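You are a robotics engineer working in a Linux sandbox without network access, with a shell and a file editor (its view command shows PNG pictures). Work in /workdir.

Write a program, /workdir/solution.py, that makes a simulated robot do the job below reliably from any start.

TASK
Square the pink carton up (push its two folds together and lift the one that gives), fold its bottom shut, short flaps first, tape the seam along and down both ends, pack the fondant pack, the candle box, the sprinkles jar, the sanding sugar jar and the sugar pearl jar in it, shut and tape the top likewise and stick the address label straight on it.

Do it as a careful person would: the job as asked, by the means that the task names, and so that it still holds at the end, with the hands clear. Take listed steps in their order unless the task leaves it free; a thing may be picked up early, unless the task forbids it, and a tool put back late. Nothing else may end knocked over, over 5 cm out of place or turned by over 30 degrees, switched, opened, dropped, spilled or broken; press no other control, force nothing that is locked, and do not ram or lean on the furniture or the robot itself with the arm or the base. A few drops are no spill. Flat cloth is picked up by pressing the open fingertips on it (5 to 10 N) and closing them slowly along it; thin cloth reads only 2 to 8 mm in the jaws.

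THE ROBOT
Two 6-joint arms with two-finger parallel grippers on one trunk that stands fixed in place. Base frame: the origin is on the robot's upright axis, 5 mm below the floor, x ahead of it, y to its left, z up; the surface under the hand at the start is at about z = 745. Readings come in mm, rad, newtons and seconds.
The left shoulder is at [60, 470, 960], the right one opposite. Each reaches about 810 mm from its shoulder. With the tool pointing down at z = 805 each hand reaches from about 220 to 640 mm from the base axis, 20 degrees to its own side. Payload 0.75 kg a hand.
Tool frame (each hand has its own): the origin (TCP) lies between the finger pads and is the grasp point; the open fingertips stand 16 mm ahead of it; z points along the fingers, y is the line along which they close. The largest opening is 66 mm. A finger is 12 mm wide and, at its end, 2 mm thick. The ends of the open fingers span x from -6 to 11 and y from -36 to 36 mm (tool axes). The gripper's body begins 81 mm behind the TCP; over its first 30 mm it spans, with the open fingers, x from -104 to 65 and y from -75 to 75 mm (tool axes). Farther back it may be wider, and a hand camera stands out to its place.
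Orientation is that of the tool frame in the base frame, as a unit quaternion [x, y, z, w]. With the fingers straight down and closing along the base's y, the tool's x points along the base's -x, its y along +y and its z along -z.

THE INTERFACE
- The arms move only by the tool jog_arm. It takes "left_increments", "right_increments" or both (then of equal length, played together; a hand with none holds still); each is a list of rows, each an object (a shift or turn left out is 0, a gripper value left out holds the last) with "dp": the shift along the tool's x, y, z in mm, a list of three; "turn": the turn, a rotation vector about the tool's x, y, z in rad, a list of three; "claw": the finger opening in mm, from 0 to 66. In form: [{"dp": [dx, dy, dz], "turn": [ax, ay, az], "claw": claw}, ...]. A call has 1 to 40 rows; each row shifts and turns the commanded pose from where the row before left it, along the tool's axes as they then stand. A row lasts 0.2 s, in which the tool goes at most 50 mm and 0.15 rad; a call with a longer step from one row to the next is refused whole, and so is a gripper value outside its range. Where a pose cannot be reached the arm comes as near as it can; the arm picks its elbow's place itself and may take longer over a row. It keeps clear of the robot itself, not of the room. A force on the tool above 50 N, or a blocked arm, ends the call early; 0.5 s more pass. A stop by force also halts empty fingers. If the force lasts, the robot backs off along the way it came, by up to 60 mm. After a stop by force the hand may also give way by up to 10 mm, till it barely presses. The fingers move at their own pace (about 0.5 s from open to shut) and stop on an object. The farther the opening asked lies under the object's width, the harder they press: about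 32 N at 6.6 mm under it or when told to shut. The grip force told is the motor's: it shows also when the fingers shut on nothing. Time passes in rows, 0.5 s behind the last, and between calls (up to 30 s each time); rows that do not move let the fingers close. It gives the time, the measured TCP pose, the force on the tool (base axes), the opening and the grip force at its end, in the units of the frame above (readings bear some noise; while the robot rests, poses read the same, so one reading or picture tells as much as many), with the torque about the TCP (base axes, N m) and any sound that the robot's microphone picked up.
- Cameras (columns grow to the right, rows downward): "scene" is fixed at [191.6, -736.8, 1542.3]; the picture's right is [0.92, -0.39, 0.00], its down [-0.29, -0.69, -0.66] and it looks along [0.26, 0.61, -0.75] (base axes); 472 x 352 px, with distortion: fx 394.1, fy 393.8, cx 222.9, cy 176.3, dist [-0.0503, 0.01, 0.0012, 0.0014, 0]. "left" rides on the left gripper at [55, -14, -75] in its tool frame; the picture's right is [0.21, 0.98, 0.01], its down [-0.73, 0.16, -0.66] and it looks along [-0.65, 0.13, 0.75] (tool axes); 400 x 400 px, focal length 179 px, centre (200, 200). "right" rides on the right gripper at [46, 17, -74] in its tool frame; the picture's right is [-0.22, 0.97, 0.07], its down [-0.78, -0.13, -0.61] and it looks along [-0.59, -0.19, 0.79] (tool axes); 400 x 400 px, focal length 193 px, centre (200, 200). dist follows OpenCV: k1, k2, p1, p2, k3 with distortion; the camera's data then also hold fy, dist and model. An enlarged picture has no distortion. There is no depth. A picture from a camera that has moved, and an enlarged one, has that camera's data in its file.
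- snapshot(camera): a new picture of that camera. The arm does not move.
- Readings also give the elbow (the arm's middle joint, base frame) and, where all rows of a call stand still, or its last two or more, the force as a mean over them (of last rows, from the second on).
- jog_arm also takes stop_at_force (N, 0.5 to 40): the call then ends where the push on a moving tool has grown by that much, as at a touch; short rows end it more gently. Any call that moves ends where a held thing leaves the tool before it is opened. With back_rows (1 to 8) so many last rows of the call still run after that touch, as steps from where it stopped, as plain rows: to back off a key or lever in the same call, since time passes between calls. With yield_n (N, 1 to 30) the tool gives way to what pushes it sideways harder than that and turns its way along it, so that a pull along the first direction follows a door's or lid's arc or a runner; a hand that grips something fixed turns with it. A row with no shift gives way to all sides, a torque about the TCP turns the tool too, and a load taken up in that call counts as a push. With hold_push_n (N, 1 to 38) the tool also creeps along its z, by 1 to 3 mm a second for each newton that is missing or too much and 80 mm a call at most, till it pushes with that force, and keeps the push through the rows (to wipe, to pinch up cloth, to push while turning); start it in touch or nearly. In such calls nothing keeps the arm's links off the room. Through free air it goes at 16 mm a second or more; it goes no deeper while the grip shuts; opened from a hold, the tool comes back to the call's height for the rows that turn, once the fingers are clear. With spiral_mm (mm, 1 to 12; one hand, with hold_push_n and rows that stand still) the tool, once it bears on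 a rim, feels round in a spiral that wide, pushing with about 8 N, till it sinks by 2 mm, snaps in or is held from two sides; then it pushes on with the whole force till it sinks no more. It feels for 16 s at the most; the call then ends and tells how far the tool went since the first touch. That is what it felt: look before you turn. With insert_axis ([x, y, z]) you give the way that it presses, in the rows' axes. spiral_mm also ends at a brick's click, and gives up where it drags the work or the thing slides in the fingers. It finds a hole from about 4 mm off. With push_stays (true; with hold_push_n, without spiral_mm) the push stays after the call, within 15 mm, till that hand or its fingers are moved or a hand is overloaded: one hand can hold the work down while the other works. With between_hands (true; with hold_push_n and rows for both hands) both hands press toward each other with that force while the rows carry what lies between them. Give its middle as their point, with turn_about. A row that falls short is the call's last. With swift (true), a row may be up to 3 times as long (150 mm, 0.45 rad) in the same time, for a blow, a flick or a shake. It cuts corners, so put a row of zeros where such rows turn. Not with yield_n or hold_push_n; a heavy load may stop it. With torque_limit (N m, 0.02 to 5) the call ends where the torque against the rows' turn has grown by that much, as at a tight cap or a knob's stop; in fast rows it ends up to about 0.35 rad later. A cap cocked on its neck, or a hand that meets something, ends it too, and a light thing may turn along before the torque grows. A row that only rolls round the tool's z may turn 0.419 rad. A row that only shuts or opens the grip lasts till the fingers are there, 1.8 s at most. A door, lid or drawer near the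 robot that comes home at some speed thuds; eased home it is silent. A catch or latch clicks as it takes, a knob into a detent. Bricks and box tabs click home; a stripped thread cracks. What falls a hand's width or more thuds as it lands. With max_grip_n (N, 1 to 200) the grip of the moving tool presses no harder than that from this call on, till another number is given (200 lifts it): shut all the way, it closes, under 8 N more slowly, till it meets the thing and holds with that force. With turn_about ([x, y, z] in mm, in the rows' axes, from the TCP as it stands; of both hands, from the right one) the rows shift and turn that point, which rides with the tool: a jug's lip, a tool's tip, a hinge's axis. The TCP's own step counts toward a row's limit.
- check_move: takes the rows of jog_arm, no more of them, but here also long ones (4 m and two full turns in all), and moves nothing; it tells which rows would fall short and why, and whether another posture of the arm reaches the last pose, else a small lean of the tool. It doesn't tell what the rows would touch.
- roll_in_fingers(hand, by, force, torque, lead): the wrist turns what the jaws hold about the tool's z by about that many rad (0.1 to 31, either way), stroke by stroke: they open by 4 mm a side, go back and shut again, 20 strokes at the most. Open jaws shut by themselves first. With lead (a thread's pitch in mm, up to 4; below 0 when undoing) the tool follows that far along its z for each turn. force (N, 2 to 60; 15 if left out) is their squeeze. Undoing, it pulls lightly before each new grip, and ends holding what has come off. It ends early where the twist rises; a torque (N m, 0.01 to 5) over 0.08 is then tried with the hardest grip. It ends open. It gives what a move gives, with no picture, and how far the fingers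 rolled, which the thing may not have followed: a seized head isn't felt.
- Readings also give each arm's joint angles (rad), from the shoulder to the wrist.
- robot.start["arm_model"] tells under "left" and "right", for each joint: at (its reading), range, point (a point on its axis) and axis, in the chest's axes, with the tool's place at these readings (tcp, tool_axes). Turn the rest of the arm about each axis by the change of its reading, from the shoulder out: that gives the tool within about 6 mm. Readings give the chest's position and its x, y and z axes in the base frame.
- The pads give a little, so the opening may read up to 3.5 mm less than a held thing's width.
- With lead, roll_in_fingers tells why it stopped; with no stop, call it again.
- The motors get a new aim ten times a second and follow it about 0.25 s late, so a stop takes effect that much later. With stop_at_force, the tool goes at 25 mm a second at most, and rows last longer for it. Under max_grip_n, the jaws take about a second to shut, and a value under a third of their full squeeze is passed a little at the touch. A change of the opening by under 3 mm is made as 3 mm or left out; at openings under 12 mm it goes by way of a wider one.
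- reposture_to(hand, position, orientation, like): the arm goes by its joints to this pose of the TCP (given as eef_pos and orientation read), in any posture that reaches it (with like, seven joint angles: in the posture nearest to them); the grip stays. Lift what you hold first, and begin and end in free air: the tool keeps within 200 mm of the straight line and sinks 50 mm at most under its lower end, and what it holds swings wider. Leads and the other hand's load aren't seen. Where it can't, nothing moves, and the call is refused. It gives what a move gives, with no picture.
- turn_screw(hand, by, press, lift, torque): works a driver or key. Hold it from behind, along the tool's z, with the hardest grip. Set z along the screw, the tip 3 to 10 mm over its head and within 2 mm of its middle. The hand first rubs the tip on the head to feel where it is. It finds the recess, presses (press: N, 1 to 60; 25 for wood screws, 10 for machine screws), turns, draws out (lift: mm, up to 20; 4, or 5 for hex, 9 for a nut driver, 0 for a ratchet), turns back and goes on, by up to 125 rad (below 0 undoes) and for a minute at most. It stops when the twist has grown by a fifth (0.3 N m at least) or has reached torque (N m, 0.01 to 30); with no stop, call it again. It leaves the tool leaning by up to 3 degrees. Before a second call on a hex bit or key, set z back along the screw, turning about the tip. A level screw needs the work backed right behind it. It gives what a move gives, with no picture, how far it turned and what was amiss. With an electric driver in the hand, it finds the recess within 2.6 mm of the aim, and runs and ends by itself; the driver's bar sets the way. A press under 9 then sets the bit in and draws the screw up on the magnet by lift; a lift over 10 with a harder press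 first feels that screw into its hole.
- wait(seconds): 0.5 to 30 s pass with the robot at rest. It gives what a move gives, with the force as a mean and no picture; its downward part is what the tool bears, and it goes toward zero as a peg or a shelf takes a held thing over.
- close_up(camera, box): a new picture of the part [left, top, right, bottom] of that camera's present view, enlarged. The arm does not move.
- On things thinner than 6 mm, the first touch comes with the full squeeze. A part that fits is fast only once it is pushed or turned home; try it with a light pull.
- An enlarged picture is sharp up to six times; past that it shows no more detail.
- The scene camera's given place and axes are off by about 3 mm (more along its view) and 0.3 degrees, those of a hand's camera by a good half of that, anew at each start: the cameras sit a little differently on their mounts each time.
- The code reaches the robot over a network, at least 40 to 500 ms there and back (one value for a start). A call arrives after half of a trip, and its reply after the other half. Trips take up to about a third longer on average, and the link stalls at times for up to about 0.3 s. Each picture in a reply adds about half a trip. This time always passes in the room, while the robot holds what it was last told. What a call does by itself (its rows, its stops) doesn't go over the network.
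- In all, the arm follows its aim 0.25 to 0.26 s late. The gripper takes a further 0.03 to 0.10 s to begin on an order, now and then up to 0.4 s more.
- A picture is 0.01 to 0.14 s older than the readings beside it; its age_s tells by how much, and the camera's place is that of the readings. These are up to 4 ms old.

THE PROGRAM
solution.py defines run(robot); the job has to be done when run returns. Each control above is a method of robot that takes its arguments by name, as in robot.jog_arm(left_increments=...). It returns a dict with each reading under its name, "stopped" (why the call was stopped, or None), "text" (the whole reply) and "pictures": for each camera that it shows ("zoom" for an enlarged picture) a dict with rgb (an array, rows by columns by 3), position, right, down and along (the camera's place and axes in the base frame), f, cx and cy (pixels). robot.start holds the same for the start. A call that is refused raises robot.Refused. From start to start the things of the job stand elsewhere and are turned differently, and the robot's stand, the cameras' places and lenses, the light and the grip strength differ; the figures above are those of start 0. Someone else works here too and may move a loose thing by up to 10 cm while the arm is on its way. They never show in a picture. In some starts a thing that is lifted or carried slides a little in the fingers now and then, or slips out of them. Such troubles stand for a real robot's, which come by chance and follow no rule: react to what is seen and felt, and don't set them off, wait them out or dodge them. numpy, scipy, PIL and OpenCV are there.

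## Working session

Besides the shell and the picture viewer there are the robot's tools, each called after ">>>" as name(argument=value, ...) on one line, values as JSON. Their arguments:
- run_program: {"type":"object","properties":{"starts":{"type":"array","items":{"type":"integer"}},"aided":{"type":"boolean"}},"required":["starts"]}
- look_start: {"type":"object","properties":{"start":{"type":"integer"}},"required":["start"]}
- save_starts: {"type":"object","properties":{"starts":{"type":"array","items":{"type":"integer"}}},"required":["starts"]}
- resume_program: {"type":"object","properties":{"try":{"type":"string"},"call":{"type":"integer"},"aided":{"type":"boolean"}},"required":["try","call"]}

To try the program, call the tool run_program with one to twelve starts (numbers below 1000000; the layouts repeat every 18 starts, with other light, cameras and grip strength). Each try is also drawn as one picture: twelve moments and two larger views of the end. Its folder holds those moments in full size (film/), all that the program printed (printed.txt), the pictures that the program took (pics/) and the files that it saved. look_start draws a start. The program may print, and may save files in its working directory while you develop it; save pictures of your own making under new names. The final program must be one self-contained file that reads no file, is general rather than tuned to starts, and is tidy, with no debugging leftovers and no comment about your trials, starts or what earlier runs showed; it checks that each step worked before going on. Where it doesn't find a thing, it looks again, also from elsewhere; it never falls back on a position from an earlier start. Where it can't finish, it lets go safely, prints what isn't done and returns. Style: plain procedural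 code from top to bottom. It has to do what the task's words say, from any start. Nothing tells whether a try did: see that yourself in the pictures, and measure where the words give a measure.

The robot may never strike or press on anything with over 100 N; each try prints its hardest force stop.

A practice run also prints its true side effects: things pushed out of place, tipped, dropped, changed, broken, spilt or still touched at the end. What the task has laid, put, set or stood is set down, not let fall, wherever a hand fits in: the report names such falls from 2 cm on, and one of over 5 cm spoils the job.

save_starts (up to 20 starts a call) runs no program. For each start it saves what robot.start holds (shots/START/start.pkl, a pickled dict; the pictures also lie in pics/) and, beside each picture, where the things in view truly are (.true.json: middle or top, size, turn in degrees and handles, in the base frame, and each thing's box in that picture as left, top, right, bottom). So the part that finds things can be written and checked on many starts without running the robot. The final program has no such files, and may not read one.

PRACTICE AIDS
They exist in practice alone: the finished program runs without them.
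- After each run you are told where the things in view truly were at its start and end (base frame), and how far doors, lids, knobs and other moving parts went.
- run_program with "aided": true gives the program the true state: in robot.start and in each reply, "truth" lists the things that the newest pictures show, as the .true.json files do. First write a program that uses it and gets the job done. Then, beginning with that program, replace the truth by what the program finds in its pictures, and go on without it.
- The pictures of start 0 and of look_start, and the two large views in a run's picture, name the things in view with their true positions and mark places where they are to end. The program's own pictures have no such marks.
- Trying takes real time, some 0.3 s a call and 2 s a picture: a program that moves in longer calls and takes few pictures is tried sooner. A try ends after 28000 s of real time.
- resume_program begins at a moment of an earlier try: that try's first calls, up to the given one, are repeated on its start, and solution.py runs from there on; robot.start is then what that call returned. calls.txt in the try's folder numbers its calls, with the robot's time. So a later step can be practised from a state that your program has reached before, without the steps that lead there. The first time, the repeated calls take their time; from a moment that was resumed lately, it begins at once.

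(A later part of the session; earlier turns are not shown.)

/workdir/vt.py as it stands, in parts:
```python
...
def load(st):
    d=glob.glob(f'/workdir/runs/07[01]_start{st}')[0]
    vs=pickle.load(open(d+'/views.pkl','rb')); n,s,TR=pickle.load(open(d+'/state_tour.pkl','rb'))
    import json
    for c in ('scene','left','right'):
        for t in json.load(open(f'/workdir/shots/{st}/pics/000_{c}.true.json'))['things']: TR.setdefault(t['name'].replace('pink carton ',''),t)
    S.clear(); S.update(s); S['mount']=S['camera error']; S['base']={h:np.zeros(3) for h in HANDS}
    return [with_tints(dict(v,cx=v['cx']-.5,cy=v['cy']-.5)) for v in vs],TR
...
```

View /workdir/tmp/ends210.png

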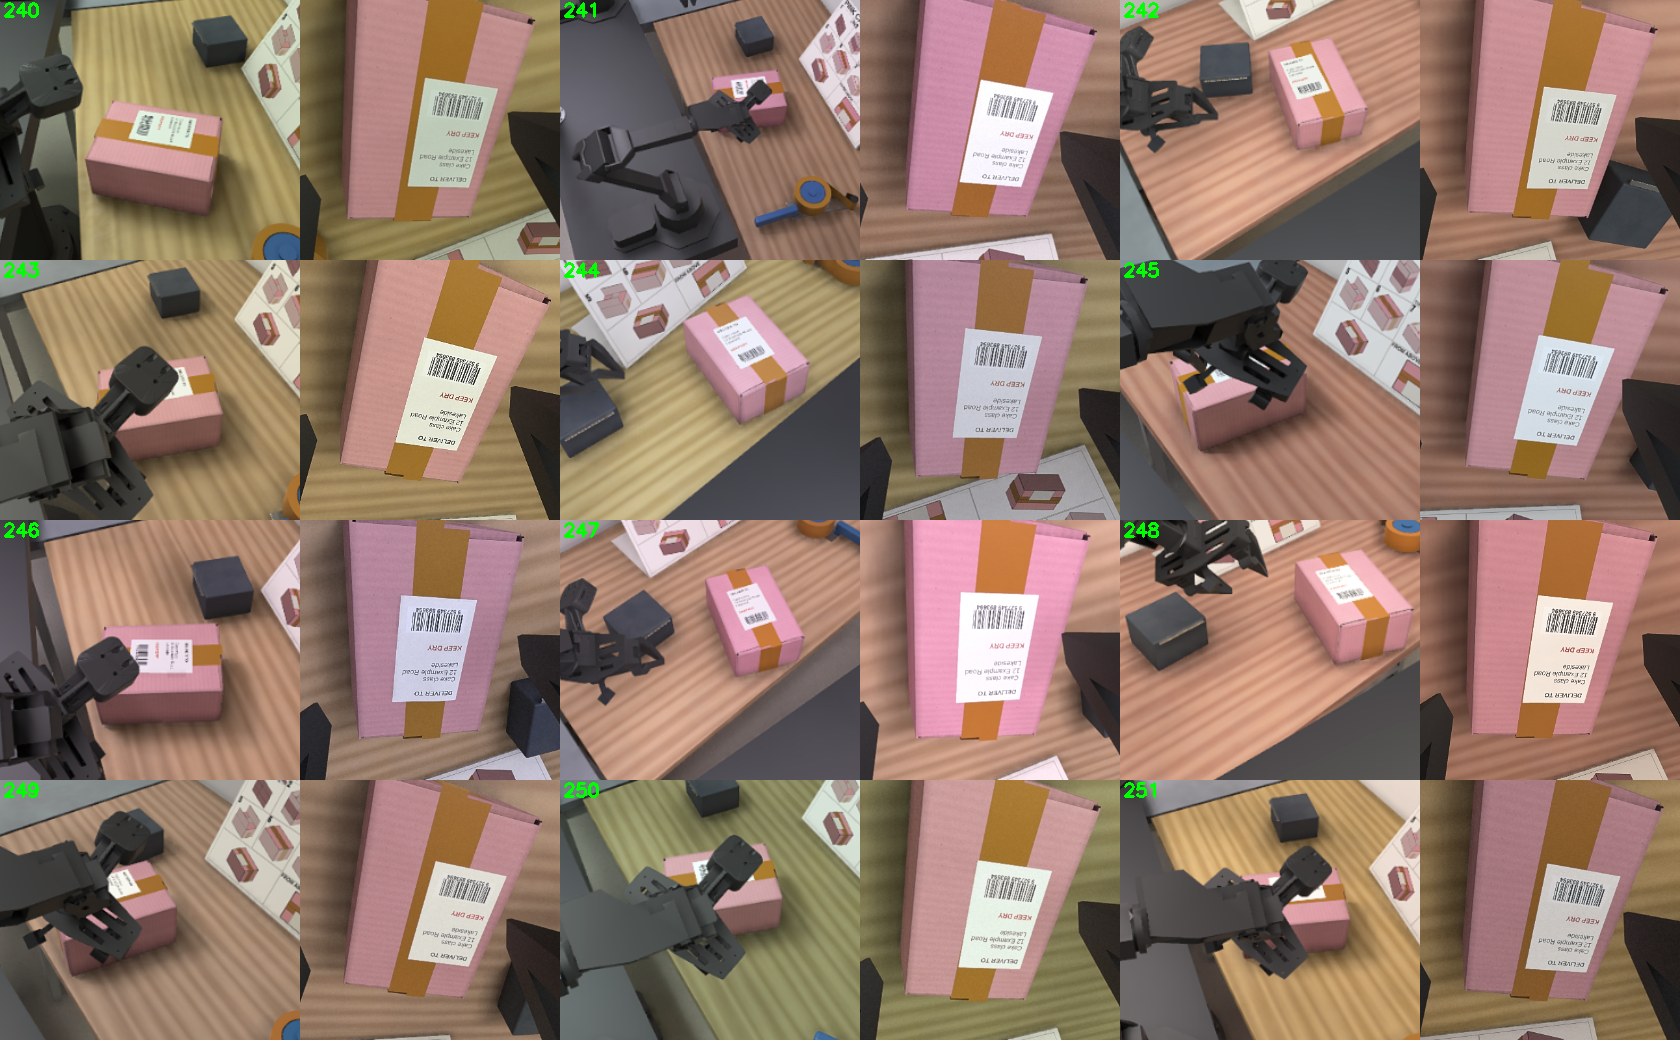

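View /workdir/tmp/tails210.png

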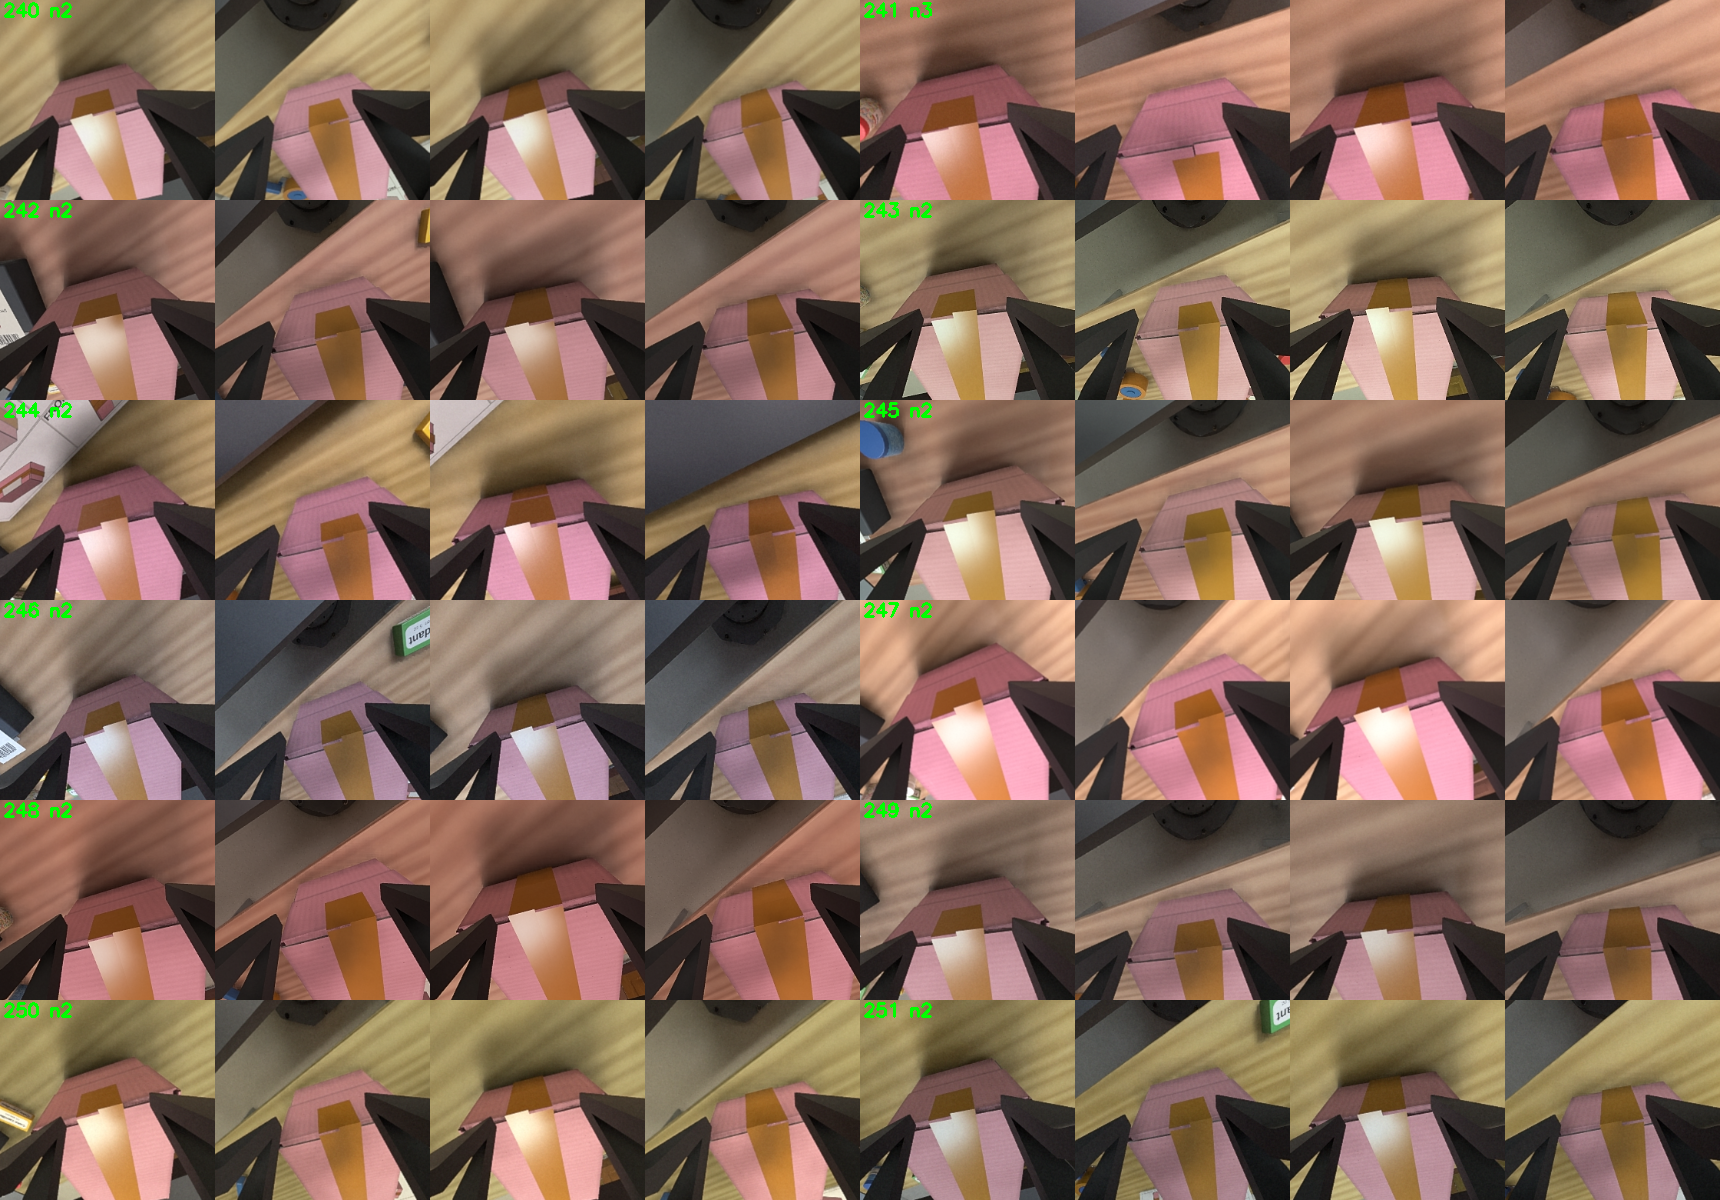

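```bash
cd /workdir; cat > tmp/packed.py <<'E'
import cv2,numpy as np,glob,json
num=lambda f:int(f.split('/')[-1].split('_')[0])
ims=[];extra=[]
for d in sorted(glob.glob('runs/209_start*')+glob.glob('runs/210_start*')):
    fs=sorted(glob.glob(d+'/pics/*.png'),key=num); k=[(num(f),f.split('_')[-1][0]) for f in fs]
    ch=[i for i in range(60,len(k)-1) if k[i-1][1]=='s' and k[i][1]=='r' and k[i+1][1]=='r' and k[i+1][0]-k[i][0]<=4 and k[i][0]-k[i-1][0]<=4]
    if len(ch)>2: extra+=[(d[-3:]+' pass 2',cv2.imread(fs[j])) for j in (ch[1],ch[1]+1)]
    best=[]
    for f in fs[ch[-2]:ch[-1]]:
        im=cv2.imread(f); h,s,v=cv2.split(cv2.cvtColor(cv2.GaussianBlur(im,(0,0),1),cv2.COLOR_BGR2HSV))
        pink=(((h>135)|(h<4))&(s>35)&(s<150)&(v>50)).astype(np.uint8)
        pink=cv2.morphologyEx(pink,cv2.MORPH_OPEN,np.ones((5,5)))
        cs=cv2.findContours(pink,0,1)[0]
        if not cs: continue
        hull=cv2.convexHull(max(cs,key=cv2.contourArea)); m=cv2.fillConvexPoly(pink*0,hull,1)>0
        n=[(m&c&(v>45)).sum() for c in ((h>45)&(h<85)&(s>80),(h>100)&(h<122)&(s>100),((h>174)|(h<5))&(s>165))]
        if min(n)>25: best.append((num(f),min(n),f,cv2.boundingRect(hull)))
    print(d[-3:],[(b[0],b[2].split('_')[-1][0],int(b[1])) for b in best][-9:])
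    good=[b for b in best if b[1]>0.3*max(x[1] for x in best)]
    if good:
        n,_,f,(x,y,w,hh)=good[-1]; r=max(w,hh)//2+8; cx,cy=x+w//2,y+hh//2
        ims.append((f'{d[-3:]} #{n}',cv2.imread(f)[max(cy-r,0):cy+r,max(cx-r,0):cx+r]))
out=[]
for t,im in ims+extra:
    im=cv2.resize(im,(340,340)); cv2.putText(im,t,(3,18),0,.6,(0,255,0),2); out.append(im)
out+=[out[0]*0]*(-len(out)%5)
cv2.imwrite('tmp/packed.png',np.vstack([np.hstack(out[i:i+5]) for i in range(0,len(out),5)]))
E
python3 tmp/packed.py; cmp solution.py runs/210_start251/solution.py && cmp solution.py runs/209_start240/solution.py && echo "solution.py is the tested file"; grep -nE "^import|^from|[^t]print\(" solution.py; grep -niE "#.*(start [0-9]|trial|run [0-9]|debug|todo)" solution.py
```

```text
240 []
241 []
242 [(588, 's', 67), (593, 's', 65), (598, 's', 70), (612, 's', 67), (629, 's', 68), (633, 's', 68)]
243 []
244 []
245 [(578, 'r', 29), (580, 'r', 30), (584, 'r', 29), (591, 'r', 36), (598, 'r', 36)]
246 [(577, 'r', 28)]
247 []
248 []
249 []
250 [(548, 'r', 75), (550, 'r', 75), (554, 'r', 67), (561, 'r', 62), (568, 'r', 54)]
251 []
solution.py is the tested file
1:import re
2:from itertools import product
4:import cv2
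5:import numpy as np
6:from scipy.spatial.transform import Rotation
2300:            print(f"Stopped: {why}. Not done: {', '.join(name for name, _, _ in STEPS[i:])}.")
2302:    print("The carton is packed, taped and labelled.")
```

View /workdir/tmp/packed.png

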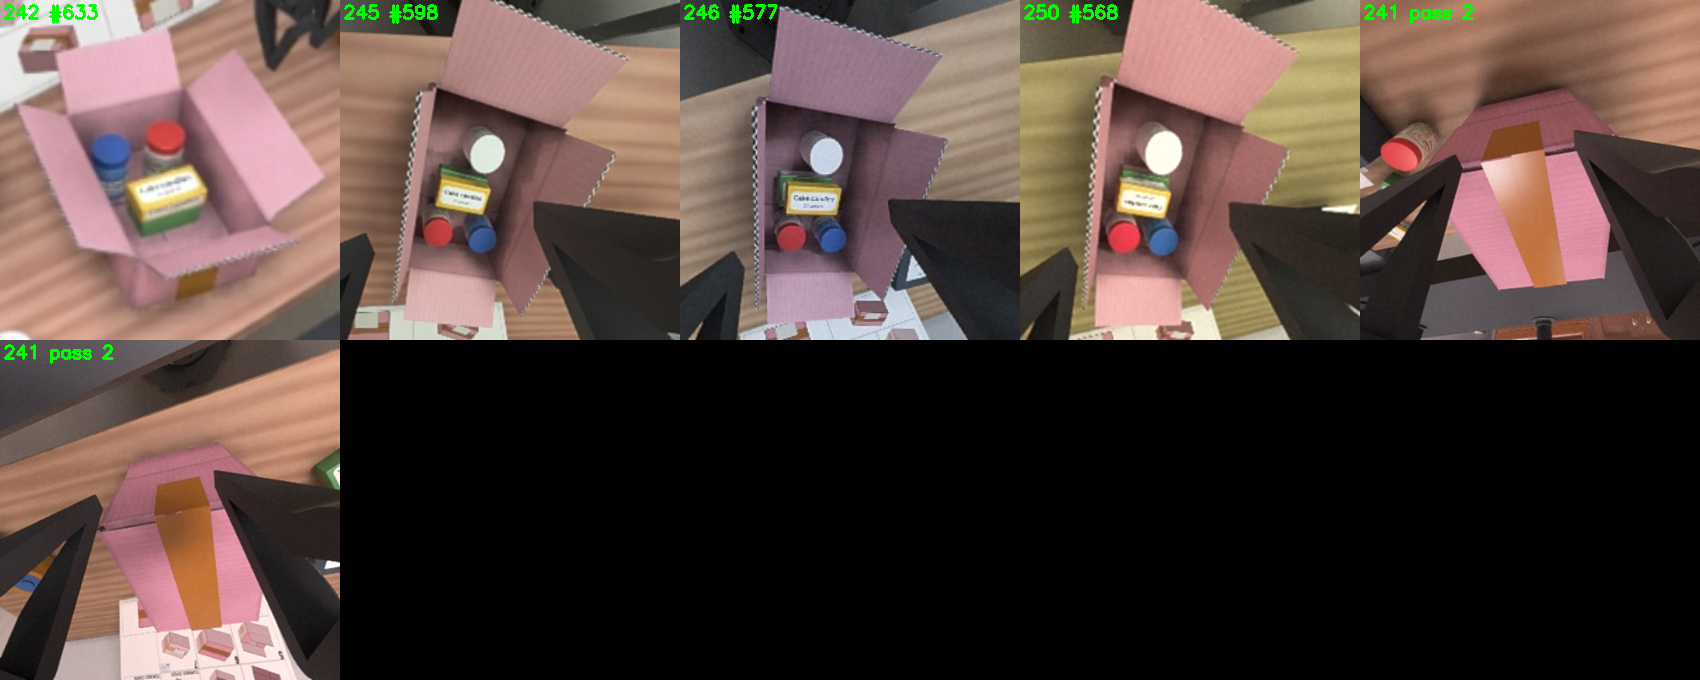

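```bash
cd /workdir; python3 - <<'E'
import cv2,numpy as np,glob,json
num=lambda f:int(f.split('/')[-1].split('_')[0])
ref=json.load(open(glob.glob('runs/210_start245/pics/*598_right.json')[0]))
out=[]
for d in sorted(glob.glob('runs/209_start*')+glob.glob('runs/210_start*')):
    last=None
    for f in sorted(glob.glob(d+'/pics/*_right.png'),key=num):
        j=json.load(open(f[:-3]+'json'))
        if num(f)<350 or np.dot(j['along'],ref['along'])<0.96 or np.linalg.norm(np.subtract(j['position'],ref['position']))>110: continue
        im=cv2.imread(f); h,s,v=cv2.split(cv2.cvtColor(cv2.GaussianBlur(im[60:280,100:300],(0,0),1),cv2.COLOR_BGR2HSV))
        if ((h>100)&(h<122)&(s>110)&(v>55)).sum()>80 and (((h>172)|(h<6))&(s>160)&(v>70)).sum()>60: last=f,im
    im=cv2.resize(last[1][30:270,80:320],(400,400)) if last else np.zeros((400,400,3),np.uint8)
    cv2.putText(im,d[-3:],(3,18),0,.6,(0,255,0),2); out.append(im)
cv2.imwrite('tmp/packed2.png',np.vstack([np.hstack(out[i:i+4]) for i in range(0,12,4)]))
E
```

```text
(no output)
```

View /workdir/tmp/packed2.png

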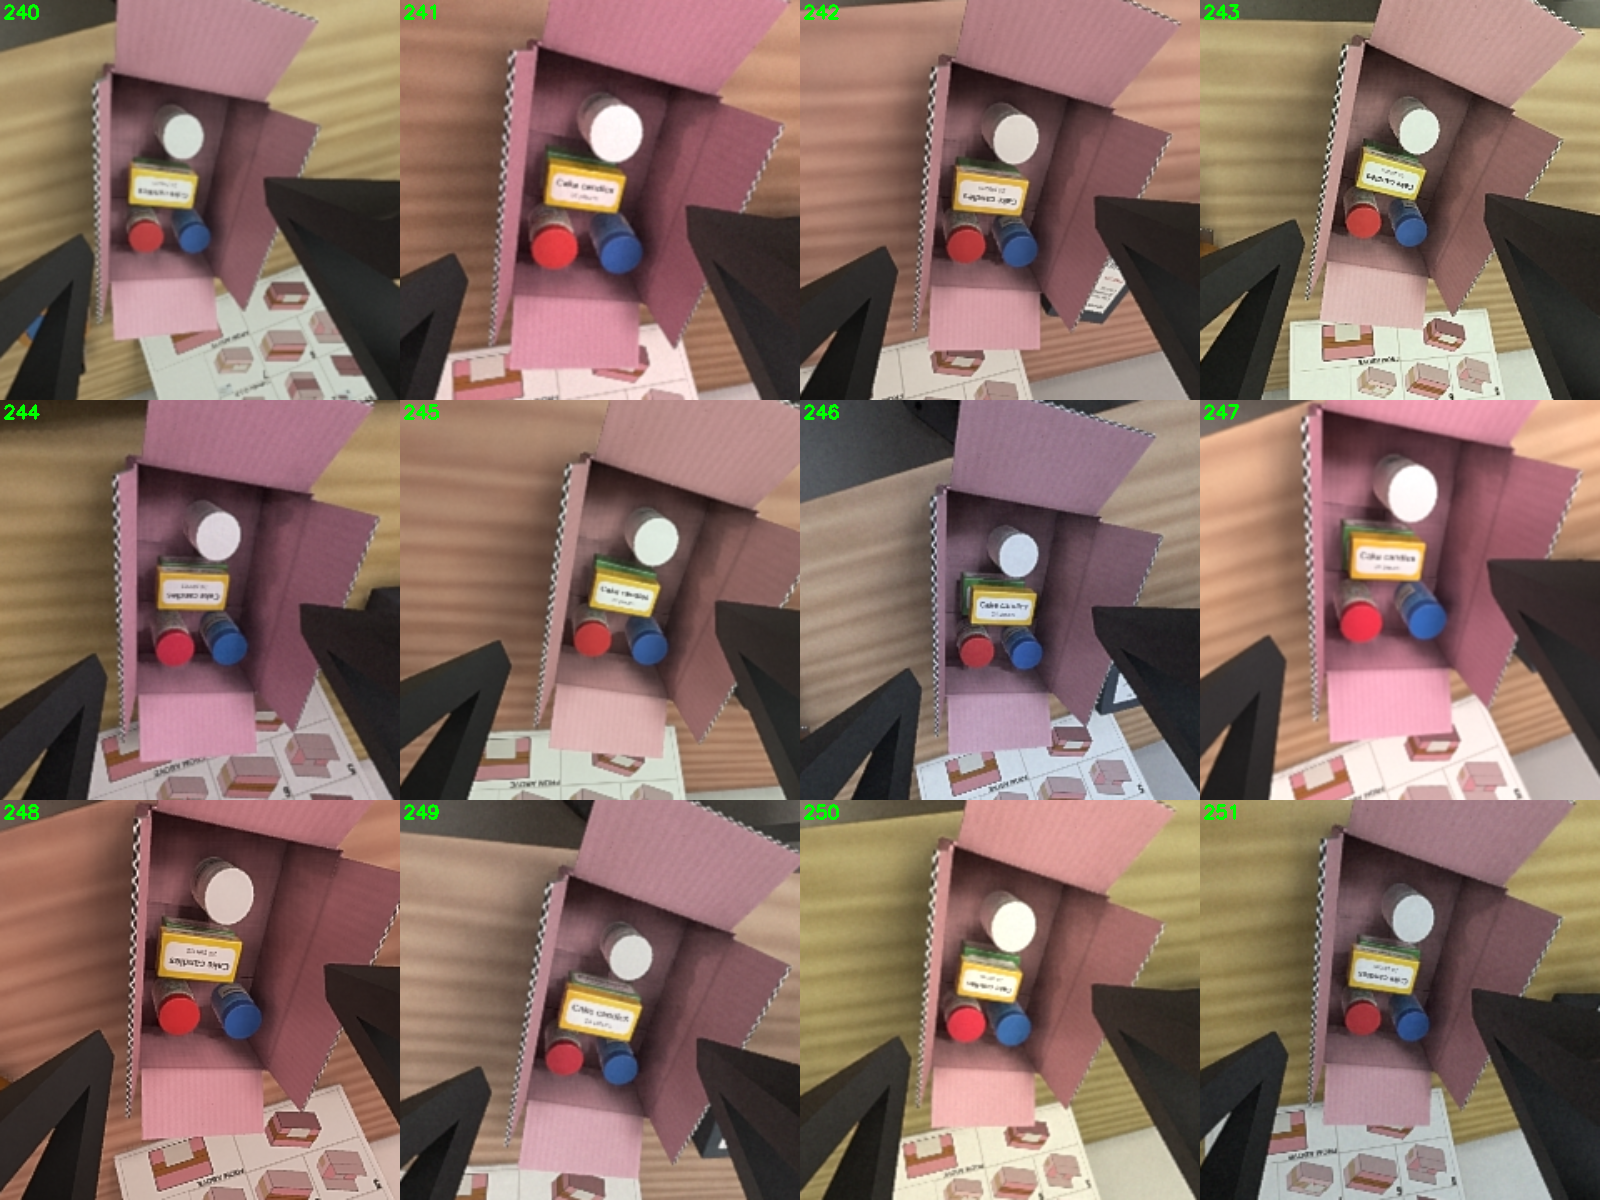

